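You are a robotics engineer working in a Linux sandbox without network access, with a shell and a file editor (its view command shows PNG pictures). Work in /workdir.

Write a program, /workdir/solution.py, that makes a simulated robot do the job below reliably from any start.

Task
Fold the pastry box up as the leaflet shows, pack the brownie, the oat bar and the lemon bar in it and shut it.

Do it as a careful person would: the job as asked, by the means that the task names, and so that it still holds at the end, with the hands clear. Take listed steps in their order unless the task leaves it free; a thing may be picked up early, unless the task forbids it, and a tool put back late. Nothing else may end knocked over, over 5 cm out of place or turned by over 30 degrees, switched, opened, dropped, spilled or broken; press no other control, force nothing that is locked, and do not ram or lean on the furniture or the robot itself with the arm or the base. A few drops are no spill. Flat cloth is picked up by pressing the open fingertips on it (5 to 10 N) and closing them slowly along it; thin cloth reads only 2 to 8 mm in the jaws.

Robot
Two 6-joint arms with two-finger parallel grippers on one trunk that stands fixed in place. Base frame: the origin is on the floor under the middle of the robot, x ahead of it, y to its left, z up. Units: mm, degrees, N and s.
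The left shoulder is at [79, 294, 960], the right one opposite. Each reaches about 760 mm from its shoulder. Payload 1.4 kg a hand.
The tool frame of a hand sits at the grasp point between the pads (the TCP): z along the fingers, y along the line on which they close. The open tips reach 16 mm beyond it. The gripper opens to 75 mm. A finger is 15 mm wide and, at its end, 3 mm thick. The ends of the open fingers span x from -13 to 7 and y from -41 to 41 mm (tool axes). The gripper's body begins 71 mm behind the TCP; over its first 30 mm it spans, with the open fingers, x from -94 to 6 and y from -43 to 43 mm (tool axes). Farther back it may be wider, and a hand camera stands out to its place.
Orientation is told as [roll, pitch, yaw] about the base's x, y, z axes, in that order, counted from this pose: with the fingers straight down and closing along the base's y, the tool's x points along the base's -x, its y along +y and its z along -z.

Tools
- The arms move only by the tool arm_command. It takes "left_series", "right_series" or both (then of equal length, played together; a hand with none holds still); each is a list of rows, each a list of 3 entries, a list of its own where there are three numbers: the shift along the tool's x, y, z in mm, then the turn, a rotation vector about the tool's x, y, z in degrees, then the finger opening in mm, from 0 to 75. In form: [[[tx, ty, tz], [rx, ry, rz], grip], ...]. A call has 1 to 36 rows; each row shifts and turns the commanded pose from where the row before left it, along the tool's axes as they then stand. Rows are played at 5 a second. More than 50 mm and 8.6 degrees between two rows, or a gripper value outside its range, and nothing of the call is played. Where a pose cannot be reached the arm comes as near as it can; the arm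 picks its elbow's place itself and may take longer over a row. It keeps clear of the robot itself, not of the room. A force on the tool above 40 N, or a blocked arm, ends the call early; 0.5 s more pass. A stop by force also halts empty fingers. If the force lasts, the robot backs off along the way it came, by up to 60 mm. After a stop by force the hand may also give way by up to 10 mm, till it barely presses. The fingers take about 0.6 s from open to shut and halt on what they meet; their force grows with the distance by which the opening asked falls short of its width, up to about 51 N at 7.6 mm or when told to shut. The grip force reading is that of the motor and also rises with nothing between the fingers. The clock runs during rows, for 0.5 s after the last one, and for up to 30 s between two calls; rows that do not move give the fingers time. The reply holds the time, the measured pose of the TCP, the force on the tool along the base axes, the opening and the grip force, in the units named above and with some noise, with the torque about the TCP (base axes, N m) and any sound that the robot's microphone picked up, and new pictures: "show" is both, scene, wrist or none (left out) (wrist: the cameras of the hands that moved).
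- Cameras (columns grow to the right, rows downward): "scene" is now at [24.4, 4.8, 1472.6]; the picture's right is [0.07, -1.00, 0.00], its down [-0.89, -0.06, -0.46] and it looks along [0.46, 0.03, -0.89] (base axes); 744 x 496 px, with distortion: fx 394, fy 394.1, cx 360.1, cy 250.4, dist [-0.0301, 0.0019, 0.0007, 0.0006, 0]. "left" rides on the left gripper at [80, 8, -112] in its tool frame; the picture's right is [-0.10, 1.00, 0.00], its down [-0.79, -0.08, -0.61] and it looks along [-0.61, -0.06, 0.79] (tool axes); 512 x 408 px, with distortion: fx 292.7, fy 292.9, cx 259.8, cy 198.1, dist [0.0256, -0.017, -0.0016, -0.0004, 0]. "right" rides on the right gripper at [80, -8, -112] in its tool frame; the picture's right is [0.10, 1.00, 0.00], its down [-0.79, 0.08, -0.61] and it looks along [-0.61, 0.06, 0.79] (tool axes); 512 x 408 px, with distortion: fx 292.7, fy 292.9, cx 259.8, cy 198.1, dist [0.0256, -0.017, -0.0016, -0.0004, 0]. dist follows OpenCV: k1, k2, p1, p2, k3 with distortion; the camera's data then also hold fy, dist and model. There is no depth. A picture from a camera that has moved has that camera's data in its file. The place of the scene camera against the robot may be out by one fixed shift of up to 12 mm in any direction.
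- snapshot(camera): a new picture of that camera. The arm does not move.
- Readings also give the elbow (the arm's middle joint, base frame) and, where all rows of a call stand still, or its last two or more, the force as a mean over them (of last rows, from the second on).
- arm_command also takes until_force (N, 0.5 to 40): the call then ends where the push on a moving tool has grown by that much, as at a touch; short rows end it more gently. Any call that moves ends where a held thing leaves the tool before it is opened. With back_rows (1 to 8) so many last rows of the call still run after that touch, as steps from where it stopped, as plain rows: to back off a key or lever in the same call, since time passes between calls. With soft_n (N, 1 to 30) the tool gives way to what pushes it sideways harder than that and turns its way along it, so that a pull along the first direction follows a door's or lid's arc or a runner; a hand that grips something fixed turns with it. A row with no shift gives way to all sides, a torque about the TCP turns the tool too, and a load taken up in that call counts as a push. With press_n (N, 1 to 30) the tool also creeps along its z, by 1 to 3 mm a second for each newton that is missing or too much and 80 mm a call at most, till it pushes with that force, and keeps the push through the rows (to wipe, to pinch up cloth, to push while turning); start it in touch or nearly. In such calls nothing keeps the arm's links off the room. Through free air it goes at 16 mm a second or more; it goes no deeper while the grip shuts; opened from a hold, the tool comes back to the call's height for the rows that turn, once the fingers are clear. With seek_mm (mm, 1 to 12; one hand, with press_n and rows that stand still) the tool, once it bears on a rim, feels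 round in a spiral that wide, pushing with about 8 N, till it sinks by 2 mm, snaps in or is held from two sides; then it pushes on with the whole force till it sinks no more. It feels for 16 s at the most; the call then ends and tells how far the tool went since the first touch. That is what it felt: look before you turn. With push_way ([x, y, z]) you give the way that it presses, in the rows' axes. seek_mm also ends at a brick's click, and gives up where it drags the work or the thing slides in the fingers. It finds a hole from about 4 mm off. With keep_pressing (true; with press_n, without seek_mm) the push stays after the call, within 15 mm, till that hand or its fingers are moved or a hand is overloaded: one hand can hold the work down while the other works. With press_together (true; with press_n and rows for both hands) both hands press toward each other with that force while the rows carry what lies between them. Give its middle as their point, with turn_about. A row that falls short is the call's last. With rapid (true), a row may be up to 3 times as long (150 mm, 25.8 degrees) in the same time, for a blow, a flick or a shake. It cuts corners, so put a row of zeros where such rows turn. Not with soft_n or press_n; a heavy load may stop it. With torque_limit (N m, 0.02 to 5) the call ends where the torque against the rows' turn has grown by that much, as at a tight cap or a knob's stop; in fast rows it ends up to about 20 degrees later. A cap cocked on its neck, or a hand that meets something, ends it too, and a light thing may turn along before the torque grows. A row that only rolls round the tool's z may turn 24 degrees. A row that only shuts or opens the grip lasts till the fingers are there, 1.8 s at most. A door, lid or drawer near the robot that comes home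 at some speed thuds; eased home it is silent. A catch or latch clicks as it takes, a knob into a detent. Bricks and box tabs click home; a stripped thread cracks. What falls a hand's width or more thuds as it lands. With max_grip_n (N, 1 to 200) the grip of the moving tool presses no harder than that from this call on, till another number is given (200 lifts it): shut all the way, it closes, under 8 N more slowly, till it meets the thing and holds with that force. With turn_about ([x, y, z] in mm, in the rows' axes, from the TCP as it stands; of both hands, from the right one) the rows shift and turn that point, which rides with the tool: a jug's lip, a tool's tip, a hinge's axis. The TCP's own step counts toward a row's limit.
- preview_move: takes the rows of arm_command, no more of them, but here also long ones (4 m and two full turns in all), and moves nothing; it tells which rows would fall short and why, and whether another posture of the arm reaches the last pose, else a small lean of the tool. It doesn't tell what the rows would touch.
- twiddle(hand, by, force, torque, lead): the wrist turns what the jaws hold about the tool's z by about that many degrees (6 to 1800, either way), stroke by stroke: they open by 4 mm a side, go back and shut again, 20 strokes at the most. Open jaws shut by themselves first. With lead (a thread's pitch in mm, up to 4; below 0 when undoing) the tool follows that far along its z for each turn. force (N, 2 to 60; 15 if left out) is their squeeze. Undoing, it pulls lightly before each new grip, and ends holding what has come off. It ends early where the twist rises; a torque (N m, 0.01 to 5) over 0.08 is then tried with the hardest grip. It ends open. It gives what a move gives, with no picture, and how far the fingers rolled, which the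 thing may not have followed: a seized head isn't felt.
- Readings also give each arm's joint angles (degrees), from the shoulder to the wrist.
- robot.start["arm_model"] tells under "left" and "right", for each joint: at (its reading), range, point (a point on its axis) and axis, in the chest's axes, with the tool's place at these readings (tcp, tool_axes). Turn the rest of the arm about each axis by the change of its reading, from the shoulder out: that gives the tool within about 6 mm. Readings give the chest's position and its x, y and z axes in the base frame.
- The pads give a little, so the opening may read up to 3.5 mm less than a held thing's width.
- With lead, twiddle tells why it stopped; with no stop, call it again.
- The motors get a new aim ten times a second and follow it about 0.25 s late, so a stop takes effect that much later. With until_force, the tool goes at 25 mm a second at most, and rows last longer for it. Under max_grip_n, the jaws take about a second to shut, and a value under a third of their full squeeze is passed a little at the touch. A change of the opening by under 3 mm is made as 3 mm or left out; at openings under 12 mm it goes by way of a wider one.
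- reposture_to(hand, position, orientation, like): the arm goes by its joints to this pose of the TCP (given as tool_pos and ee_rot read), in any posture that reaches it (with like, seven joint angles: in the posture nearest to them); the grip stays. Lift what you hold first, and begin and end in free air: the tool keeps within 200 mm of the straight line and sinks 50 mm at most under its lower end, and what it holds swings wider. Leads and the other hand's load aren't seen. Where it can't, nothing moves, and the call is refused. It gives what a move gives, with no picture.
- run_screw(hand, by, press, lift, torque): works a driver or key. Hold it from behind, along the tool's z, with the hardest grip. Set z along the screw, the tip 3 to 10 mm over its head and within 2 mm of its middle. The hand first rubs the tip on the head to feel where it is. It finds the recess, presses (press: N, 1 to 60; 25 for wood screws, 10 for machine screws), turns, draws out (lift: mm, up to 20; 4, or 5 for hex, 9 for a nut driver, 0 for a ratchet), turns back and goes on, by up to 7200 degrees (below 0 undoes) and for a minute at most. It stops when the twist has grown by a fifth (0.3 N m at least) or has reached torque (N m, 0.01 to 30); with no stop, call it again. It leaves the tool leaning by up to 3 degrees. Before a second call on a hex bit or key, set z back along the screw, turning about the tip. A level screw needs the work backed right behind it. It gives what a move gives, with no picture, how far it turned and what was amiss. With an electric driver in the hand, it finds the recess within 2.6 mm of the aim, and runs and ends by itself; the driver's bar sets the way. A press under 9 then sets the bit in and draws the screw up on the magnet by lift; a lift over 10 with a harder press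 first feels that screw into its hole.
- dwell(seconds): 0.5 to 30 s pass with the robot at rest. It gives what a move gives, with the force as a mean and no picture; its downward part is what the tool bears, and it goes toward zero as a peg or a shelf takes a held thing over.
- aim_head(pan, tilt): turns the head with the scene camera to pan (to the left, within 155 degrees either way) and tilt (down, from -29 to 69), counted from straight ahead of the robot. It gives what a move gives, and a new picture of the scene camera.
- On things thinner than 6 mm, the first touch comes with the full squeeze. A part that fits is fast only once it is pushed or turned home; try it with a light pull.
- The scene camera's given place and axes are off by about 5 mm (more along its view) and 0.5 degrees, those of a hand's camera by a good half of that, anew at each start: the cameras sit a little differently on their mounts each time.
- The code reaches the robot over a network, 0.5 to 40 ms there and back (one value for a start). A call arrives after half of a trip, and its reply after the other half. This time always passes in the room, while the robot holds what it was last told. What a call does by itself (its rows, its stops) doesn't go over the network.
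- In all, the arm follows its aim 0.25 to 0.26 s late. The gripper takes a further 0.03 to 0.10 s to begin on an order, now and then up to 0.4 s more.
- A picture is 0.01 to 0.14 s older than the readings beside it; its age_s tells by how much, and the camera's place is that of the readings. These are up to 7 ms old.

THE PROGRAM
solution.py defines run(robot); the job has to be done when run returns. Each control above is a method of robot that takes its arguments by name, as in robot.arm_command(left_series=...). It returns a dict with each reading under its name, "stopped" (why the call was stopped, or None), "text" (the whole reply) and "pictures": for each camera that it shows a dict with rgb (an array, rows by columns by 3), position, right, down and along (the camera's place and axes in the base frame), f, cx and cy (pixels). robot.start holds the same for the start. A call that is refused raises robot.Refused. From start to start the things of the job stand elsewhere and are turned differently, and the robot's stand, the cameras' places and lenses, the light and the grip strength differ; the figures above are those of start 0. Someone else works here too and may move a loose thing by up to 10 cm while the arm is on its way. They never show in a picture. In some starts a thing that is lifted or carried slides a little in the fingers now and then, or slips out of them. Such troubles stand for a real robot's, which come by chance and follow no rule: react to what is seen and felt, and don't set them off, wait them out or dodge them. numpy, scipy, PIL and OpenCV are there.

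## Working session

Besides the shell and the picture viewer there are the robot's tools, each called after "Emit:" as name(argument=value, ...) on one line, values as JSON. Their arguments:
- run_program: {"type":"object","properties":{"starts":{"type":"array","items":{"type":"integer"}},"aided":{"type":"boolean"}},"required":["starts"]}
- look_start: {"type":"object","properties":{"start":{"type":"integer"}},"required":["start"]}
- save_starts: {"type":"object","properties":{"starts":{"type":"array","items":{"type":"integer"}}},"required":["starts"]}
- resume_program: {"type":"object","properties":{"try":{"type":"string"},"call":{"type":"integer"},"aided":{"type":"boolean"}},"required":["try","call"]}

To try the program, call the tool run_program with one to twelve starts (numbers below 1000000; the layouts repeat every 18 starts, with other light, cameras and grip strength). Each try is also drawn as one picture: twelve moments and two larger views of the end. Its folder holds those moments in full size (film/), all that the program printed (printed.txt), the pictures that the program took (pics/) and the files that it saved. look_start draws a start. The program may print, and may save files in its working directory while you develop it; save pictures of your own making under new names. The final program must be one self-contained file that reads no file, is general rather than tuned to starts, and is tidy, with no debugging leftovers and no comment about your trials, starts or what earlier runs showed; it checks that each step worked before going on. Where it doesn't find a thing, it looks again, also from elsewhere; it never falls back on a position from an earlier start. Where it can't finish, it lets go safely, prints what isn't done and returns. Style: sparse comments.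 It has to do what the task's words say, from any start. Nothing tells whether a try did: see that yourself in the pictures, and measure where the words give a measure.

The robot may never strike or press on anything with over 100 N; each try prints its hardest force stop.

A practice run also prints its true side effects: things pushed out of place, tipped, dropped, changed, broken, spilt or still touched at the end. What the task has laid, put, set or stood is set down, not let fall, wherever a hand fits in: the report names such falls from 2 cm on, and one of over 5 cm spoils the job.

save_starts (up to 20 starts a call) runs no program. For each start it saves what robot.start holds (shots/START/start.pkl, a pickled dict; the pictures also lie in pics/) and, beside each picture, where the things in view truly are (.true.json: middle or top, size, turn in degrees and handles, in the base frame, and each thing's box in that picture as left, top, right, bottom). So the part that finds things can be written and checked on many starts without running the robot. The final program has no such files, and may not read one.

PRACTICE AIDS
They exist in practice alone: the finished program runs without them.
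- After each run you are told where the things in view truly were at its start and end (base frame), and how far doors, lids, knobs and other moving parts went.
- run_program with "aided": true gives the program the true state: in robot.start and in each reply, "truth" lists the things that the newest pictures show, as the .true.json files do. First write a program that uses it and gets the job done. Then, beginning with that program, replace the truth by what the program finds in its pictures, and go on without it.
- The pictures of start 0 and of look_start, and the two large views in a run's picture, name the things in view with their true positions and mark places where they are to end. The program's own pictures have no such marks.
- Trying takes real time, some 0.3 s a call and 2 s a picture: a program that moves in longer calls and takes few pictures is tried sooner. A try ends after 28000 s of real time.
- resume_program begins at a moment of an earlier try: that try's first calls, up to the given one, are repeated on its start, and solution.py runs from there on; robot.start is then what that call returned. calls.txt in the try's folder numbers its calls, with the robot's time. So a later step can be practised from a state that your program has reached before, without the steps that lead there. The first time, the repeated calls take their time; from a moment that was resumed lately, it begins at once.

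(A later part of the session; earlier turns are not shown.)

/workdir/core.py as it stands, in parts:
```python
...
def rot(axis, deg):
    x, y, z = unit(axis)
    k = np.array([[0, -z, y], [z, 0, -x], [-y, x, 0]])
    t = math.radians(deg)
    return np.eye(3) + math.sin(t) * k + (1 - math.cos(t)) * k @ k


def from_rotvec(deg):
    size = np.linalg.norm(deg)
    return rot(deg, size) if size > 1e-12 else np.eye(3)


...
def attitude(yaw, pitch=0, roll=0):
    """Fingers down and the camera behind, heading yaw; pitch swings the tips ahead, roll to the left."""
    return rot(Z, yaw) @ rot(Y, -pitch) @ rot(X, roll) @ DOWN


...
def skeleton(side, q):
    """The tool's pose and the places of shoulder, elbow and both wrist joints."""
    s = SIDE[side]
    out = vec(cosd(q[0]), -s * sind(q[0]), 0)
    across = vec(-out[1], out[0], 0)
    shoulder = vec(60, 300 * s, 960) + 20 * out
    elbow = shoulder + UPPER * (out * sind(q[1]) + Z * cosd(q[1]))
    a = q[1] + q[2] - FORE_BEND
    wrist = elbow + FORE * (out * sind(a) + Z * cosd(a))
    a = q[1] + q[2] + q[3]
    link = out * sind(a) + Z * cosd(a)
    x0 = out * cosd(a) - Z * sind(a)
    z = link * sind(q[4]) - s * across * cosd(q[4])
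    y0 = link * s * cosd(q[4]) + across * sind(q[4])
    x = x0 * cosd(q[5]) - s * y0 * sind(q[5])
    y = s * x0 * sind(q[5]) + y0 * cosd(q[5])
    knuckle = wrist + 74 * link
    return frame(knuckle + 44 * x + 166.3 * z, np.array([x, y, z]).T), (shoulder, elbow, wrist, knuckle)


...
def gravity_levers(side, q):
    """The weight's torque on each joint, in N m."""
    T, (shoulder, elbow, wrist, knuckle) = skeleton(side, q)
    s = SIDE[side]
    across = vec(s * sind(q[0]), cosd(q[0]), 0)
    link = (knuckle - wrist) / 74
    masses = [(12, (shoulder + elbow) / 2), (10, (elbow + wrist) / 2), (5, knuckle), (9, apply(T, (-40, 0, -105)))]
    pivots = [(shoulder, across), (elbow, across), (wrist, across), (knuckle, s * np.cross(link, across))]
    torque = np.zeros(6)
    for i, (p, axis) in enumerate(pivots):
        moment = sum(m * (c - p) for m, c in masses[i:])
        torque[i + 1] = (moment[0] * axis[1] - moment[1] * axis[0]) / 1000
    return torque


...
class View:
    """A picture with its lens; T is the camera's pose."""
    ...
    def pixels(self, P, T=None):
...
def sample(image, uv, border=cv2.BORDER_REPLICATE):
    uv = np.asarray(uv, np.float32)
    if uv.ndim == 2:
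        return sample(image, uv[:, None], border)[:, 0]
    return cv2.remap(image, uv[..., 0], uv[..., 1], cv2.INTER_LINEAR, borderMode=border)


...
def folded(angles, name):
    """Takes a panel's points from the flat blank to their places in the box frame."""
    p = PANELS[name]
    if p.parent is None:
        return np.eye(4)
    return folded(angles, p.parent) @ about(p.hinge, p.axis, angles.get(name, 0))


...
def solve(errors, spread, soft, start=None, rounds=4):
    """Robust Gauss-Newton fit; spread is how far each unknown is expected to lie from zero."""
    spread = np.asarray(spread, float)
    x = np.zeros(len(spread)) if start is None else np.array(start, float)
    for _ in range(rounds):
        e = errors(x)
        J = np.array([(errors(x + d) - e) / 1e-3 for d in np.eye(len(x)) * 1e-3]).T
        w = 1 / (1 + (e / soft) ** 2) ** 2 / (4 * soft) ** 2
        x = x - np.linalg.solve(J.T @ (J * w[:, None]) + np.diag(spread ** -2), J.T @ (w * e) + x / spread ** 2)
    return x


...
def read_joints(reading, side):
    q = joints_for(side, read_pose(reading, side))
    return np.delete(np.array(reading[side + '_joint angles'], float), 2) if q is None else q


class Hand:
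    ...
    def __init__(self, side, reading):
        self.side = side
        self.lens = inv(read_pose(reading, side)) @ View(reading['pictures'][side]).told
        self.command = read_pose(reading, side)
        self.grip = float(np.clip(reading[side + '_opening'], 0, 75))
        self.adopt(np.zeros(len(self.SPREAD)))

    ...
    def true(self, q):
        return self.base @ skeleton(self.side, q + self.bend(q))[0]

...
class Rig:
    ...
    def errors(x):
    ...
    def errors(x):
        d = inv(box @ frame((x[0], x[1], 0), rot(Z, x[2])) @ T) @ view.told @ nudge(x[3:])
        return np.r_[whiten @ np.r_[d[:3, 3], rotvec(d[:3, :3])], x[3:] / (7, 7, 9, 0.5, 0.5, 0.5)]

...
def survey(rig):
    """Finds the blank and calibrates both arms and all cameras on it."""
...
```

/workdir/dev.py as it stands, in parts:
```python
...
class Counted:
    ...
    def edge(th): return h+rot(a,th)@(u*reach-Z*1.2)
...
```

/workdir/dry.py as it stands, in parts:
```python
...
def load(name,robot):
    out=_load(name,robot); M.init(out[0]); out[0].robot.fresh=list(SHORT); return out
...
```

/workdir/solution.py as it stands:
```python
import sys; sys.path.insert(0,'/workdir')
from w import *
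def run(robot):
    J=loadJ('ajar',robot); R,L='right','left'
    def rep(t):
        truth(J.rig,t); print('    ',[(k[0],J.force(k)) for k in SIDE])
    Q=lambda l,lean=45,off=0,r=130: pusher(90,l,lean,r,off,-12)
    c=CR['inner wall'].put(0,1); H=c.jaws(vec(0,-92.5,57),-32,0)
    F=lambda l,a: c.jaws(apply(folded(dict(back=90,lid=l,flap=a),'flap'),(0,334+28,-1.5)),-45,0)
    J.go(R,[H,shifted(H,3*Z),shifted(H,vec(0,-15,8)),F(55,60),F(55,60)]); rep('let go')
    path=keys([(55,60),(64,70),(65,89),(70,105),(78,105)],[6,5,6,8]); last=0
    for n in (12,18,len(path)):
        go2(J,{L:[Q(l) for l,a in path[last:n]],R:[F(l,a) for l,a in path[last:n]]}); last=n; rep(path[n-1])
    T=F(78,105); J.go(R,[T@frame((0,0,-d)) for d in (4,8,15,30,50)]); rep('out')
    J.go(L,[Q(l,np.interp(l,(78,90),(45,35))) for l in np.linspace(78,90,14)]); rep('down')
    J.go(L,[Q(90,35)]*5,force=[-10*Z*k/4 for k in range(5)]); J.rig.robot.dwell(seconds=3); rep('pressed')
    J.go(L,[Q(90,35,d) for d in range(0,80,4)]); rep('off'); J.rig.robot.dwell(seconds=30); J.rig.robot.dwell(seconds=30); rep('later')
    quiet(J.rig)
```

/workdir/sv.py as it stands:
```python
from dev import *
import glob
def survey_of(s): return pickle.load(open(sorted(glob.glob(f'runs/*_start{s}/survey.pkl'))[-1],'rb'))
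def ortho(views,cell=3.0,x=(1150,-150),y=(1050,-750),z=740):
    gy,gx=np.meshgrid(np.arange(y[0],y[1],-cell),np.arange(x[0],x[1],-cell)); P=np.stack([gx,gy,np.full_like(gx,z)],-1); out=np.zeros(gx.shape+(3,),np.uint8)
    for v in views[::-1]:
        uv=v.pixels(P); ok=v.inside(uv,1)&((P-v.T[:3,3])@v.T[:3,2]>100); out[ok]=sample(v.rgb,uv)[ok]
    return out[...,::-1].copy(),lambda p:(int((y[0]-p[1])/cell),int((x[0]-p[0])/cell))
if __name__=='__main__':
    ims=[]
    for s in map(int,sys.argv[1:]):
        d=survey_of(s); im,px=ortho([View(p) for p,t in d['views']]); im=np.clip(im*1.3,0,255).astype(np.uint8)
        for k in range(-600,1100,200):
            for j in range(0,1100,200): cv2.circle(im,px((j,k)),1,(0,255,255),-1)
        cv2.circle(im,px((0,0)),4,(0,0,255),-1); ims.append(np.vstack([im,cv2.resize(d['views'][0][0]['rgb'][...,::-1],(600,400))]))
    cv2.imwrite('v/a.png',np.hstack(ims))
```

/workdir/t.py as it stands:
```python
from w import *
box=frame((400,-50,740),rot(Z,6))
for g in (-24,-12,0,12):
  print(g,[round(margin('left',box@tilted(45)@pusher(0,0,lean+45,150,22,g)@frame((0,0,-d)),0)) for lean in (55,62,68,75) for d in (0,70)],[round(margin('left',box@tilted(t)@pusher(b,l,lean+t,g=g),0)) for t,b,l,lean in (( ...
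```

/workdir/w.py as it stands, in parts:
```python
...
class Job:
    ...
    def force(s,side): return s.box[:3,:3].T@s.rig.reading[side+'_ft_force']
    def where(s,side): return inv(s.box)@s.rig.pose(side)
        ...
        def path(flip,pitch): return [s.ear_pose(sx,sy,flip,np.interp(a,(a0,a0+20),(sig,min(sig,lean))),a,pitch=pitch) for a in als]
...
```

```bash
cd /workdir
rm src/*.py; mv w.py dev.py phys.py dry.py core.py sv.py ana*.py ba.p* blank.py cam.py fitarm.py handview.py kin*.py lib0.py ops.py ortho_all.py t.py old/ ; mv ck old/ck; mkdir ck
cat > src/a_math.py <<'E'
"""Folds the pastry box as its leaflet shows, packs the three cakes and shuts the lid."""
import itertools
import math
import re

import cv2
import numpy as np
from scipy.optimize import least_squares
from scipy.spatial.transform import Rotation

X, Y, Z = np.eye(3)
TABLE = 740.0
CARD = 3.0
SIDE = {'left': 1, 'right': -1}
OTHER = {'left': 'right', 'right': 'left'}


class Failed(Exception):
    pass


# ---------------------------------------------------------------- poses
# Poses are 4 x 4 matrices. Most functions also take arrays of arguments and give arrays of poses.

def vec(*v):
    return np.stack(np.broadcast_arrays(*v), -1).astype(float)


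def norm(v):
    return np.linalg.norm(v, axis=-1)


def unit(v):
    return v / norm(v)[..., None]


def sind(a):
    return np.sin(np.radians(a))


def cosd(a):
    return np.cos(np.radians(a))


def atand(y, x):
    return np.degrees(np.arctan2(y, x))


def wrap(a, period=360):
    return (a + period / 2) % period - period / 2


def frame(p=(0, 0, 0), R=np.eye(3)):
    T = np.zeros(np.broadcast_shapes(np.shape(p)[:-1], R.shape[:-2]) + (4, 4))
    T[..., :3, :3], T[..., :3, 3], T[..., 3, 3] = R, p, 1
    return T


def move(x, y, z):
    return frame(vec(x, y, z))


def turn(axis, deg):
    k = np.cross(np.eye(3), axis)
    deg = np.asarray(deg, float)[..., None, None]
    return frame(R=np.eye(3) + sind(deg) * k + (1 - cosd(deg)) * (k @ k))


def up(height):
    return move(0, 0, height)


def on_table(x, y, yaw, height=0):
    return move(x, y, TABLE + height) @ turn(Z, yaw)


def origin(T):
    return T[..., :3, 3]


def yaw_of(T):
    return atand(T[..., 1, 0], T[..., 0, 0])


def inv(T):
    R = np.swapaxes(T[..., :3, :3], -1, -2)
    return frame(-(R @ T[..., :3, 3:])[..., 0], R)


def apply(T, P):
    P = np.asarray(P, float)
    shift = origin(T)[..., None, :] if P.ndim > 1 and T.ndim > 2 else origin(T)
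    return P @ np.swapaxes(T[..., :3, :3], -1, -2) + shift


def rotvec(T):
    return Rotation.from_matrix(T[..., :3, :3]).as_rotvec(degrees=True)


def nudge(x):
    return frame(x[..., :3], Rotation.from_rotvec(x[..., 3:6], degrees=True).as_matrix())


def twist(T):
    return np.concatenate([origin(T), rotvec(T)], -1)


def blend(A, B, t):
    return A @ nudge(np.asarray(t, float)[..., None] * twist(inv(A) @ B))


def apart(A, B):
    """Distance and angle between two poses."""
    d = twist(inv(A) @ B)
    return norm(d[..., :3]), norm(d[..., 3:])


def steps_between(A, B, step, angle):
    distance, turned = apart(A, B)
    return max(1, math.ceil(max(distance / step, turned / angle) - 1e-9))


def line(A, B, step=20, angle=6):
    n = steps_between(A, B, step, angle)
    return blend(A, B, np.arange(1, n + 1) / n)


def join(*parts):
    """Strings poses and paths together; a path runs along the last axis before the matrices."""
    parts = [T[None] if T.ndim == 2 else T for T in parts]
    batch = np.broadcast_shapes(*(T.shape[:-3] for T in parts))
    return np.concatenate([np.broadcast_to(T, batch + T.shape[-3:]) for T in parts], -3)


def through(keys, rows):
    """Goes from each key (a row of numbers) to the next in so many rows; gives one array a column."""
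    keys = np.array(keys, float)
    legs = zip(keys, keys[1:], np.broadcast_to(rows, len(keys) - 1))
    return np.vstack([keys[:1]] + [np.linspace(a, b, n + 1)[1:] for a, b, n in legs]).T


def grid(*choices):
    """Every combination, as one column vector for each list of choices."""
    return np.array(list(itertools.product(*choices)), float).T[..., None]


def search(score, centre, spread, count=200, rounds=8, enough=np.inf):
    """Cross-entropy search for the numbers with the highest score; score takes many rows of them at once."""
    rng = np.random.default_rng(0)
    pool = centre + np.asarray(spread) * rng.normal(size=(2 * count, len(spread)))
    pool[0] = centre
    scores = score(pool)
    for _ in range(rounds):
        best = np.argsort(-scores)[:count // 8]
        pool, scores = pool[best], scores[best]
        if scores[0] >= enough:
            break
        a, b, c = (pool[rng.integers(len(pool), size=count)] for _ in range(3))
        new = a + 0.55 * (b - c) + 0.25 * pool.std(0) * rng.normal(size=a.shape)
        pool, scores = np.vstack([pool, new]), np.r_[scores, score(new)]
    return pool[scores.argmax()], scores.max()


def solve(errors, spread, soft, start=None, rounds=4):
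    """Robust Gauss-Newton fit; spread is how far each unknown is expected to lie from zero."""
    spread = np.asarray(spread, float)
    x = np.zeros(len(spread)) if start is None else np.array(start, float)
    for _ in range(rounds):
        e = errors(x)
        J = np.array([(errors(x + d) - e) / 1e-3 for d in np.eye(len(x)) * 1e-3]).T
        w = 1 / (1 + (e / soft) ** 2) ** 2 / (4 * soft) ** 2
        x = x - np.linalg.solve(J.T @ (J * w[:, None]) + np.diag(spread ** -2), J.T @ (w * e) + x / spread ** 2)
    return x
E
cat > src/b_arm.py <<'E'
# ---------------------------------------------------------------- the arms

DOWN = np.diag([-1.0, 1, -1, 1])
JOINT_LO = vec(-148, -88, 30, -88, 2, -118)
JOINT_HI = vec(173, 118, 175, 88, 178, 118)
JOINT_GIVE = vec(0.3, 0.19, 0.24, 3.0, 3.3, 4.0)  # degrees for each N m
UPPER, FORE, FORE_BEND = 264.0, math.hypot(245, 60), atand(60, 245)
TIP = vec(1.5, 0, 16)
TOE = vec(7, 0, 16)


def attitude(yaw, pitch=0, roll=0):
    """Fingers down and the camera behind, heading yaw; pitch swings the tips ahead, roll to the left."""
    return turn(Z, yaw) @ turn(Y, -pitch) @ turn(X, roll) @ DOWN


def tip_at(p, yaw, pitch=0, roll=0, point=TIP):
    return frame(p) @ attitude(yaw, pitch, roll) @ frame(-point)


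def back_off(T, distance):
    return T @ move(0, 0, -np.asarray(distance, float))


def shoulder_of(side):
    return vec(60, 300 * SIDE[side], 960)


def heading(side, p):
    d = p - shoulder_of(side)
    return atand(d[..., 1], d[..., 0])


def skeleton(side, q):
    """The tool's pose and the places of shoulder, elbow and both wrist joints."""
    s = SIDE[side]
    q0, q1, q2, q3, q4, q5 = np.moveaxis(q, -1, 0)[..., None]
    out = X * cosd(q0) - Y * s * sind(q0)
    across = Y * cosd(q0) + X * s * sind(q0)
    shoulder = shoulder_of(side) + 20 * out
    elbow = shoulder + UPPER * (out * sind(q1) + Z * cosd(q1))
    a = q1 + q2 - FORE_BEND
    wrist = elbow + FORE * (out * sind(a) + Z * cosd(a))
    a = q1 + q2 + q3
    link, x0 = out * sind(a) + Z * cosd(a), out * cosd(a) - Z * sind(a)
    z = link * sind(q4) - s * across * cosd(q4)
    y0 = link * s * cosd(q4) + across * sind(q4)
    x, y = x0 * cosd(q5) - s * y0 * sind(q5), s * x0 * sind(q5) + y0 * cosd(q5)
    knuckle = wrist + 74 * link
    return frame(knuckle + 44 * x + 166.3 * z, np.stack([x, y, z], -1)), (shoulder, elbow, wrist, knuckle, x0, across)


def joints_for(side, T):
    """Joint angles for a tool pose; out of reach, the elbow's angle lies below its range."""
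    s = SIDE[side]
    x, z = T[..., :3, 0], T[..., :3, 2]
    w = origin(T) - 44 * x - 166.3 * z - shoulder_of(side)
    az = atand(w[..., 1], w[..., 0])
    c, n = cosd(az), sind(az)
    x_out, x_across = x[..., 0] * c + x[..., 1] * n, x[..., 1] * c - x[..., 0] * n
    z_out, z_across = z[..., 0] * c + z[..., 1] * n, z[..., 1] * c - z[..., 0] * n
    pitch = wrap(atand(-z[..., 2], z_out) - 90) + 90
    swing = np.degrees(np.arcsin(np.clip(z_across, -1, 1)))
    r, h = np.hypot(w[..., 0], w[..., 1]) - 20 - 74 * cosd(pitch), w[..., 2] + 74 * sind(pitch)
    stretch = (r * r + h * h - UPPER ** 2 - FORE ** 2) / (2 * UPPER * FORE)
    bend = np.degrees(np.arccos(np.clip(stretch, -1, 1)))
    q1 = atand(r, h) - atand(FORE * sind(bend), UPPER + FORE * cosd(bend))
    q2 = bend + FORE_BEND
    roll = atand(x_across * cosd(swing) - (x_out * cosd(pitch) - x[..., 2] * sind(pitch)) * sind(swing),
                 -x_out * sind(pitch) - x[..., 2] * cosd(pitch))
    return vec(-s * az, q1, q2 - 80 * np.maximum(stretch - 1, 0), pitch + 90 - q1 - q2, 90 + s * swing, -s * roll)


def slack(q):
    """Degrees that the tightest joint has left."""
    return np.minimum(q - JOINT_LO, JOINT_HI - q).min(-1)


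def gravity_levers(side, q):
    """The weight's torque on each joint, in N m."""
    T, (shoulder, elbow, wrist, knuckle, x0, across) = skeleton(side, q)
    masses = [(12, (shoulder + elbow) / 2), (10, (elbow + wrist) / 2), (5, knuckle), (9, apply(T, (-40, 0, -105)))]
    pivots = [(shoulder, across), (elbow, across), (wrist, across), (knuckle, -SIDE[side] * x0)]
    torque = np.zeros(q.shape)
    for i, (p, axis) in enumerate(pivots):
        moment = sum(m * (c - p) for m, c in masses[i:])
        torque[..., i + 1] = (moment[..., 0] * axis[..., 1] - moment[..., 1] * axis[..., 0]) / 1000
    return torque


def leaning(side, T, force, point):
    """The aim at which the soft joints hold the tool at T while its point presses with that force."""
    q = joints_for(side, T)

    def place(q):
        return origin(skeleton(side, q)[0] @ frame(point))

    torque = vec(*(((place(q + d) - place(q)) * force).sum(-1) for d in np.eye(6) * 0.01)) / math.radians(10)
    return skeleton(side, q + JOINT_GIVE * torque)[0]


# Spheres (x, y, z, radius) that cover the hand, in the tool frame; a finger's y counts from its pad.
FINGER = np.array([(1.5, 1, 12, 4), (-4, 2, 2, 7), (-1, 3, -12, 8), (-20, 3, -10, 8), (-3, 7, -30, 10), (-22, 7, -27, 10),
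                   (-42, 7, -24, 10), (-7, 11, -54, 14), (-40, 11, -52, 14), (-62, 10, -42, 12), (-80, 11, -60, 14)], float)
PALM = np.array([(x, y, -86, 22) for x in (-13, -43, -73) for y in (-23, 23)]
                + [(-43, 0, z, 31) for z in (-110, -140, -170)] + [(-80, 0, -108, 18)]
                + [(10, 0, -125, 9), (35, 0, -125, 9), (60, 0, -125, 9), (88, 0, -122, 20)], float)
HAND = np.vstack([np.repeat(FINGER, 2, 0) * np.tile([(1, 1, 1, 1), (1, -1, 1, 1)], (len(FINGER), 1)), PALM])
JAW = np.r_[np.tile([0.5, -0.5], len(FINGER)), np.zeros(len(PALM))]
TIPS, FINGERS = 4, 2 * len(FINGER)
RADII = np.r_[HAND[:, 3], 42, 38, 45, 44, 44, 44, 60, 60, 45, 45]


def arm_spheres(side, q, opening):
    """Centres of the spheres that cover a hand and its arm, fingertips first."""
    T, (shoulder, elbow, wrist, knuckle, x0, _) = skeleton(side, q)
    links = [knuckle - 46 * x0, (wrist + knuckle) / 2] + [wrist + t * (elbow - wrist) for t in (0, 0.2, 0.4, 0.6, 0.8, 1)]
    links += [shoulder + t * (elbow - shoulder) for t in (0.75, 0.5)]
    hand = apply(T, HAND[:, :3] + (np.asarray(opening, float)[..., None] * JAW)[..., None] * Y)
    return np.concatenate([hand, np.stack(links, -2)], -2)


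def arm_gap(a, b):
    """How far two arms keep from each other."""
    squares = (a * a).sum(-1)[..., None] + (b * b).sum(-1)[..., None, :] - 2 * a @ np.swapaxes(b, -1, -2)
    return (np.sqrt(np.maximum(squares, 0)) - RADII[:, None] - RADII).min((-1, -2))
E
python3 - <<'E'
import sys,numpy as np
sys.path.insert(0,'old'); import core as O
exec(open('src/a_math.py').read()+open('src/b_arm.py').read())
rng=np.random.default_rng(1)
for side in SIDE:
    q=rng.uniform([-60,0,40,-60,30,-100],[60,70,140,60,150,100],(200,6)); T,(sh,el,wr,kn,x0,ac)=skeleton(side,q)
    print(max(abs(O.skeleton(side,a)[0]-t).max() for a,t in zip(q,T)), np.median(abs(joints_for(side,T)-q).max(1)), max(abs(O.gravity_levers(side,a)-g).max() for a,g in zip(q,gravity_levers(side,q))))
    print(O.arm_spheres(side,T[0],30)[-10:-7],arm_spheres(side,q,30)[0,-10:-7])
print(abs(turn(Z,30)[:3,:3]-O.rot(Z,30)).max(), abs(attitude(10,20,30)[:3,:3]-O.attitude(10,20,30)).max())
E
```

```text
0.0 4.085620730620576e-14 6.38378239159465e-16
[[615.50267143 286.24341332 921.08136137  42.        ]
 [566.34587263 287.46074277 953.74827493  38.        ]
 [562.9847216  287.54397904 990.59519794  45.        ]] [[615.50267143 286.24341332 921.08136137]
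 [566.34587263 287.46074277 953.74827493]
 [562.9847216  287.54397904 990.59519794]]
0.0 2.842170943040401e-14 6.661338147750939e-16
[[ 377.6078224  -342.94128284 1451.64188346   42.        ]
 [ 342.16361177 -338.14914686 1404.6765413    38.        ]
 [ 305.5101222  -333.19351368 1403.69501055   45.        ]] [[ 377.6078224  -342.94128284 1451.64188346]
 [ 342.16361177 -338.14914686 1404.6765413 ]
 [ 305.5101222  -333.19351368 1403.69501055]]
0.0 0.0
```

```bash
cd /workdir && python3 - <<'E'
import sys,pickle,json,numpy as np
sys.path.insert(0,'old'); from core import *
np.set_printoptions(precision=2,suppress=True,linewidth=170)
def col(v,P):
    c=np.median(sample(cv2.GaussianBlur(v.rgb.astype(np.float32),(0,0),1),v.pixels(np.array(P,float))),0); return c
f=lambda c:'%3d %5.2f %5.2f'%(c[0],np.log(c[0]/c[2]),np.log(c[0]/c[1]))
print('    table            card             brownie          oat              lemon')
for s in range(18):
    st=pickle.load(open(f'shots/{s}/start.pkl','rb')); v=View(st['pictures']['scene']); t={x['name']:x for x in json.load(open(f'shots/{s}/pics/000_scene.true.json'))['things']}
    b=t['pastry box']; B=frame(b['centre'],rot(Z,b['yaw']))
    out=[f(col(v,apply(B,[(x,y,0) for x,y in((-110,-190),(110,-190),(0,-235),(-60,-235),(60,-235),(-160,-100),(160,-100))]))),f(col(v,apply(B,[(x,y,0) for x in (-60,0,60) for y in (-60,0,60)])))]
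    for k in ('brownie','oat bar','lemon bar'):
        out.append(f(col(v,[np.array(t[k]['centre'])+(0,0,11)])) if k in t else ' '*15)
    print('%2d'%s,' | '.join(out),round(v.K[0,0]),round(st['pictures']['left']['f']))
E
```

```text
    table            card             brownie          oat              lemon
 0  96  0.21  0.10 | 130  0.74  0.30 |  53  0.57  0.35 | 147  1.37  0.51 | 178  0.75  0.20 394 293
 1 118  0.21  0.12 | 145  0.69  0.30 |  67  0.51  0.33 | 162  1.28  0.49 | 216  0.71  0.22 337 293
 2 102  0.28  0.12 | 126  0.81  0.32 |  52  0.27  0.13 | 153  1.30  0.51 | 198  0.82  0.22 327 293
 3  51  0.24  0.13 | 165  0.75  0.29 |  52  0.33  0.17 | 175  1.36  0.51 |  53  0.11  0.06 318 293
 4 120  0.13  0.07 | 165  0.61  0.24 |  74  0.15  0.08 | 208  1.13  0.43 | 253  0.62  0.12 344 293
 5 107  0.26  0.14 | 136  0.74  0.32 |  58  0.58  0.38 | 166  1.34  0.53 | 200  0.79  0.24 332 293
 6  90  0.26  0.15 | 112  0.77  0.32 |  47  0.71  0.40 | 142  1.41  0.52 |  53  0.26  0.15 342 293
 7 102  0.25  0.12 |  45  0.40  0.17 |  59  0.59  0.36 | 130  1.37  0.52 | 210  0.77  0.22 334 293
 8  82  0.18  0.09 | 127  0.67  0.28 |  34  0.21  0.11 | 116  0.87  0.38 | 178  0.81  0.20 383 293
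 9  82  0.17  0.10 | 165  0.64  0.27 |  63  0.16  0.12 | 175  1.21  0.48 | 225  0.64  0.19 317 293
10 106  0.23  0.12 | 146  0.75  0.31 |  55  0.57  0.35 | 156  1.50  0.56 | 205  0.83  0.23 408 293
11 136  0.48  0.25 | 178  0.95  0.42 |  77  0.84  0.48 | 206  1.55  0.62 | 243  0.93  0.33 352 293
12  87  0.21  0.14 | 113  0.75  0.33 |  48  0.66  0.44 | 151  1.34  0.54 | 184  0.74  0.24 375 293
13 115  0.22  0.14 | 152  0.70  0.32 |  62  0.58  0.40 | 177  1.31  0.53 | 215  0.78  0.24 411 293
14 116  0.21  0.12 | 147  0.73  0.31 |  66  0.52  0.32 |  55  0.34  0.19 | 225  0.71  0.21 397 293
15  79  0.21  0.10 | 113  0.74  0.29 |  47  0.50  0.31 | 128  1.30  0.50 | 165  0.73  0.20 318 293
16 100  0.21  0.09 | 145  0.70  0.28 |  65  0.43  0.25 | 153  1.39  0.52 | 202  0.73  0.21 330 293
17  87  0.24  0.13 | 119  0.74  0.31 |  44  0.56  0.35 |  56  0.29  0.16 | 176  0.77  0.22 341 293
```

```bash
cd /workdir && cat > src/c_box.py <<'E'
# ---------------------------------------------------------------- the box
# The box frame stands on the table under the base's middle, with y toward the lid.

def mirrored(half):
    return half + [(-x, y) for x, y in half[::-1]]


class Panel:
    """A panel in its own frame: x along its crease, y out over it, z = 0 in the middle of the card."""

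    def __init__(self, parent, at, facing, outline):
        self.parent = parent
        self.seat = move(*at, 0 if parent else CARD / 2) @ turn(Z, facing)
        outline = np.array(outline, np.float32)
        if cv2.contourArea(outline, oriented=True) < 0:
            outline = outline[::-1].copy()
        self.outline = np.c_[outline, np.zeros(len(outline))]
        self.low, self.high = self.outline.min(0) - Z * CARD / 2, self.outline.max(0) + Z * CARD / 2
        self.reach = self.high[1]
        hull = cv2.convexHull(outline)[:, 0].astype(float)
        self.normals = unit(np.roll(hull, -1, 0) - hull)[:, ::-1] * (1, -1)
        self.limits = (hull * self.normals).sum(1)

    def holds(self, P):
        return (P[..., :2] @ self.normals.T <= self.limits).all(-1)


def all_panels():
    panels = {
        'base': Panel(None, (0, 0), 0, mirrored([(91.3, -96.7), (91.3, 96.7)])),
        'front': Panel('base', (0, -96.7), 180, mirrored([(92.8, 0), (92.8, 55.3)])),
        'top': Panel('front', (0, 55.3), 0, mirrored([(88.5, 0), (88.5, 6.5)])),
        'inner': Panel('top', (0, 6.5), 0, mirrored([(88.5, 0), (85.7, 53.5), (70, 53.5), (68, 56.5), (36, 56.5), (34, 53.5)])),
        'back': Panel('base', (0, 96.7), 0, mirrored([(91.5, 0), (91.5, 55.2)])),
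        'lid': Panel('back', (0, 55.2), 0, mirrored([(86.8, 0), (86.8, 182.1)])),
        'flap': Panel('lid', (0, 182.1), 0, mirrored([(82.8, 0), (71.2, 47.6)]))}
    for name, s in (('near', -1), ('far', 1)):
        panels[name + ' side'] = Panel('base', (s * 91.3, 0), -90 * s, mirrored([(93.5, 0), (93.5, 55.3)]))
        for ear, t, end in (('front', s, 59.9), ('back', -s, 58.2)):
            corners = [(3.2, 0), (53.3, 0), (53.3, 38.5), (44, end), (3.2, end)]
            panels[f'{name} {ear} ear'] = Panel(name + ' side', (t * 93.5, 0), -90 * t, [(-t * x, y) for x, y in corners])
        corners = [(3.1, 0), (8.4, 11.8), (18.3, 24), (35.5, 36.2), (57.6, 47.4), (158.1, 47.4), (176.5, 0)]
        panels[name + ' wing'] = Panel('lid', (s * 86.8, 0), -90 * s, [(-s * x, y) for x, y in corners])
    return panels


PANELS = all_panels()
NAMES = list(PANELS)


def unfold(angles):
    """Each panel's pose in the box frame."""
    poses = {None: np.eye(4)}
    for name, panel in PANELS.items():
        poses[name] = poses[panel.parent] @ panel.seat @ turn(X, angles.get(name, 0))
    del poses[None]
    return poses


def hinge(angles, name):
    return unfold({**angles, name: 0})[name]


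def with_children(names):
    family = set(names)
    for name, panel in PANELS.items():
        if panel.parent in family:
            family.add(name)
    return family


class Marks:
    """Points on panels, each with the direction across the edge or line that it lies on."""

    def __init__(self, segments, spacing=4):
        rows = []
        for name, a, b in segments:
            way = unit(np.subtract(b, a, dtype=float))
            for t in np.arange(2.5, math.dist(a, b) - 2.4, spacing):
                rows.append((NAMES.index(name), *(a + t * way), 0, 1, way[1], -way[0], 0, 0, 0, 0, 1, 0))
        rows = np.array(rows)
        self.panel, self.local = rows[:, 0].astype(int), rows[:, 1:].reshape(-1, 3, 4)

    def placed(self, angles, pick=slice(None)):
        """The points, their directions and their panels' normals, in the box frame."""
        poses = np.array(list(unfold(angles).values()))
        return np.einsum('nij,nkj->kni', poses[self.panel[pick], :3], self.local[pick])


EDGES = Marks([(name, a[:2], b[:2]) for name, p in PANELS.items() for a, b in zip(p.outline, np.roll(p.outline, -1, 0))])
# Dark lines of the flat blank: slots, slits and creases.
LINES = Marks([('base', (s * x0, y0), (s * x1, y1)) for s in (1, -1) for x0, y0, x1, y1 in (
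    (36, -90, 70, -90), (93.6, -97, 93.6, -149), (93.2, 97, 93.2, 147), (0, -96.8, 88, -96.8), (0, 96.7, 88, 96.7),
    (91.3, -85, 91.3, 85), (0, 151.9, 84, 151.9), (0, 334, 80, 334), (86.8, 165, 86.8, 325), (98, 93.4, 143, 93.4),
    (98, -93.5, 143, -93.5))])


def card_distance(eye, rays, angles):
    """How far along each ray from eye (box frame) it first meets the card."""
    first = np.full(len(rays), np.inf)
    for name, T in unfold(angles).items():
        start, way = apply(inv(T), eye), rays @ T[:3, :3]
        for face in (CARD / 2, -CARD / 2):
            t = (face - start[2]) / np.where(abs(way[:, 2]) < 1e-9, 1e-9, way[:, 2])
            hit = (t > 0) & PANELS[name].holds(start + t[:, None] * way)
            first = np.where(hit, np.minimum(first, t), first)
    return first


CAKES = {'brownie': vec(55, 55, 24), 'oat bar': vec(85, 45, 22), 'lemon bar': vec(70, 45, 21)}


# ---------------------------------------------------------------- the room

class Block:
    def __init__(self, T, low, high):
        self.T, self.into, self.low, self.high = T, inv(T), np.array(low, float), np.array(high, float)

    def distance(self, P):
        """Signed distance of points from the block."""
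        beyond = abs(apply(self.into, P) - (self.high + self.low) / 2) - (self.high - self.low) / 2
        x, y, z = np.moveaxis(beyond, -1, 0)
        deepest = np.maximum(np.maximum(x, y), z)
        return np.where(deepest < 0, deepest, np.sqrt(np.maximum(x, 0) ** 2 + np.maximum(y, 0) ** 2 + np.maximum(z, 0) ** 2))

    def hides(self, eye, P, rim=0):
        start = apply(self.into, eye)
        way = apply(self.into, P) - start + 1e-9
        a, b = (self.low - rim - start) / way, (self.high + rim - start) / way
        return np.minimum(a, b).max(-1).clip(0) < np.maximum(a, b).min(-1).clip(None, 1)


CHEST = Block(np.eye(4), (-100, -382, 797), (169, 382, 862))
NECK = Block(np.eye(4), (-70, -60, 860), (65, 60, 1600))
TABLE_SIZE = vec(1100, 700)
LEAFLET_SIZE, LEAFLET_LEAN = vec(420, 316), 33


def furniture(table):
    """What stands round the table, whose frame has x along its near edge to the right and y away from that edge."""
    half = TABLE_SIZE[0] / 2
    return [Block(table, (half, -2000, -700), (half + 500, 2000, 1500)),
            Block(table, (-half - 900, -2000, -700), (-half - 20, 2000, 330)),
            Block(table, (-half, 450, -100), (half, 1000, 150))]


def leaflet_block(foot):
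    return Block(foot @ turn(X, 90 - LEAFLET_LEAN), (-LEAFLET_SIZE[0] / 2, 0, -150), (LEAFLET_SIZE[0] / 2, LEAFLET_SIZE[1], 0))


def cake_block(name, T):
    return Block(T, CAKES[name] * (-0.5, -0.5, 0), CAKES[name] * (0.5, 0.5, 1))
E
cat > src/d_view.py <<'E'
# ---------------------------------------------------------------- pictures

class View:
    """A picture with its lens. T is the camera's pose; arms holds the spheres of the arms that may hide things."""

    def __init__(self, picture):
        self.rgb = np.asarray(picture['rgb'])
        axes = np.array([picture['right'], picture['down'], picture['along']], float).T
        self.T = self.told = frame(picture['position'], Rotation.from_matrix(axes).as_matrix())
        self.K = np.array([[picture['f'], 0, picture['cx']],
                           [0, picture.get('fy', picture['f']), picture['cy']], [0, 0, 1]], float)
        self.D = np.array(picture.get('dist', np.zeros(5)), float)
        self.colour = cv2.GaussianBlur(self.rgb.astype(np.float32), (0, 0), 0.8) + 1
        self.red = np.ascontiguousarray(self.colour[..., 0])
        self.warm = self.red - self.colour[..., 2]
        self.tint = np.log(self.red / self.colour[..., 2])
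        self.arms, self.joints = [], None

    def pixels(self, P, T=None):
        Q = apply(inv(self.T if T is None else T), P)
        depth = np.maximum(Q[..., 2], 1e-3)
        x, y = np.clip(Q[..., 0] / depth, -1.6, 1.6), np.clip(Q[..., 1] / depth, -1.6, 1.6)
        r = x * x + y * y
        k1, k2, p1, p2, k3 = self.D
        f = 1 + r * (k1 + r * (k2 + r * k3))
        u = x * f + 2 * p1 * x * y + p2 * (r + 2 * x * x)
        v = y * f + p1 * (r + 2 * y * y) + 2 * p2 * x * y
        return vec(self.K[0, 0] * u + self.K[0, 2], self.K[1, 1] * v + self.K[1, 2])

    def rays(self, uv, T=None):
        flat = cv2.undistortPoints(np.asarray(uv, float).reshape(-1, 1, 2), self.K, self.D).reshape(-1, 2)
        return unit(np.c_[flat, np.ones(len(flat))] @ (self.T if T is None else T)[:3, :3].T)

    def inside(self, uv, border=5):
        return ((uv > border) & (uv < np.array(self.rgb.shape[1::-1]) - 1 - border)).all(-1)

    def sees(self, P):
        """Which points lie in the picture and are not hidden by the robot."""
        eye = origin(self.T)
        hidden = CHEST.hides(eye, P, 5)
        for centres in self.arms:
            hidden = hidden | hidden_by(centres, eye, P)
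        return self.inside(self.pixels(P)) & ~hidden


def hidden_by(centres, eye, P):
    radii = 1.25 * RADII + 2
    outside = norm(centres - eye) > radii + 15
    c, radii = centres[outside] - eye, radii[outside]
    along = unit(P - eye) @ c.T
    return ((norm(c) ** 2 - along ** 2 < radii ** 2) & (along > 0) & (along < norm(P - eye)[..., None] + radii)).any(-1)


def sample(image, uv):
    flat = np.asarray(uv, np.float32).reshape(-1, 2)
    padded = np.resize(flat, (len(flat) // 1000 + 1, 1000, 2))
    values = cv2.remap(image, padded, None, cv2.INTER_LINEAR, borderMode=cv2.BORDER_REPLICATE)
    return values.reshape((-1,) + image.shape[2:])[:len(flat)].reshape(np.shape(uv)[:-1] + image.shape[2:])


class Plan:
    """The room at one height as the views show it from above; colours are logarithms."""
    CELL = 4.0

    def __init__(self, views, height=0):
        x, y = np.meshgrid(np.arange(-400, 1300, self.CELL), np.arange(-1000, 1300, self.CELL))
        self.points = vec(x, y, TABLE + height)
        self.seen, colour = np.zeros(x.shape, bool), np.ones(x.shape + (3,), np.float32)
        for view in views:
            new = ~self.seen & view.inside(view.pixels(self.points))
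            new[new] = view.sees(self.points[new])
            colour[new] = sample(view.colour, view.pixels(self.points[new]))
            self.seen |= new
        self.shade = shade_of(colour)

    def read(self, image, P):
        return sample(image.astype(np.float32), (P[..., :2] - self.points[0, 0, :2]) / self.CELL)


def shade_of(colour):
    """Brightness, red against blue and red against green."""
    red, green, blue = np.moveaxis(np.log(colour), -1, 0)
    return vec(red, red - blue, red - green)
E
cat > build.py <<'E'
import glob,sys
src='\n\n'.join(open(f).read() for f in sorted(glob.glob('/workdir/src/*.py')))
open('/workdir/core.py','w').write(src)
if len(sys.argv)>1: open('/workdir/solution.py','w').write(src)
E
cat > off.py <<'E'
# offline helpers
import sys,pickle,json,glob,time
from core import *
np.set_printoptions(precision=1,suppress=True,linewidth=170)
def arms_of(r): return [arm_spheres(s,np.delete(np.array(r[s+'_joint angles'],float),2),r[s+'_opening']) for s in SIDE]
def shot(s):
    if s<18:
        st=pickle.load(open(f'shots/{s}/start.pkl','rb')); pics=[st['pictures']['scene']]; r=st; tr=json.load(open(f'shots/{s}/pics/000_scene.true.json'))['things']
    else:
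        d=pickle.load(open(sorted(glob.glob(f'runs/*_start{s}/survey.pkl'))[-1],'rb')); pics=[p for p,t in d['views']]; r=d['reading']; tr=[x for p,t in d['views'] for x in t]
    vs=[View(p) for p in pics]
    for v in vs: v.arms=arms_of(r)
    return vs,{x['name']:x for x in tr}
def up_img(a): return np.ascontiguousarray(np.swapaxes(a,0,1)[::-1,::-1])
def px(plan,P): 
    u=(np.asarray(P)[...,:2]-plan.points[0,0,:2])/plan.CELL; h,w=plan.seen.shape; return np.round(vec(h-1-u[...,1],w-1-u[...,0])).astype(np.int32)
def tile(ims,cols,name='v/a.png'):
    ims=list(ims)+[np.zeros_like(ims[0])]*(-len(ims)%cols); cv2.imwrite(name,np.vstack([np.hstack(ims[i:i+cols]) for i in range(0,len(ims),cols)]))
E
python3 build.py; python3 - <<'E'
from off import *
import sys; sys.path.insert(0,'old')
import importlib.util as u; sp=u.spec_from_file_location('O','old/core.py'); O=u.module_from_spec(sp); sp.loader.exec_module(O)
A={n:20+7*i for i,n in enumerate(NAMES[1:])}
for n,T in unfold(A).items():
    a=apply(T,PANELS[n].outline); b=O.apply(O.folded(A,n),O.PANELS[n].outline); print(n,round(np.linalg.norm(a[:,None]-b,axis=2).min(0).max(),2),end='; ')
ims=[]
for s in (19,20,0,7,11,4):
    vs,t=shot(s); t0=time.time(); p=Plan(vs); b=t['pastry box']; B=on_table(*b['centre'][:2],b['yaw'])
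    ring=apply(B,[(x,y,0) for x,y in((-110,-190),(110,-190),(0,-235),(-60,-235),(60,-235),(-160,-100),(160,-100))]); g=np.median(p.read(p.shade,ring)[p.read(p.seen,ring)>.9],0); d=p.shade-g
    im=np.clip(vec(128+d[...,0]*100,128+d[...,1]*700,128+d[...,2]*1200),0,255).astype(np.uint8)*p.seen[...,None]
    ims.append(up_img(im)); print(round(time.time()-t0,1))
tile(ims,3)
E
```

```text
base 0.0; front 0.0; top 0.0; inner 0.0; back 0.0; lid 0.0; flap 0.0; near side 0.0; near front ear 0.0; near back ear 0.0; near wing 0.0; far side 0.0; far front ear 0.0; far back ear 0.0; far wing 0.0; 0.4
0.2
0.1
0.1
0.1
0.1
```

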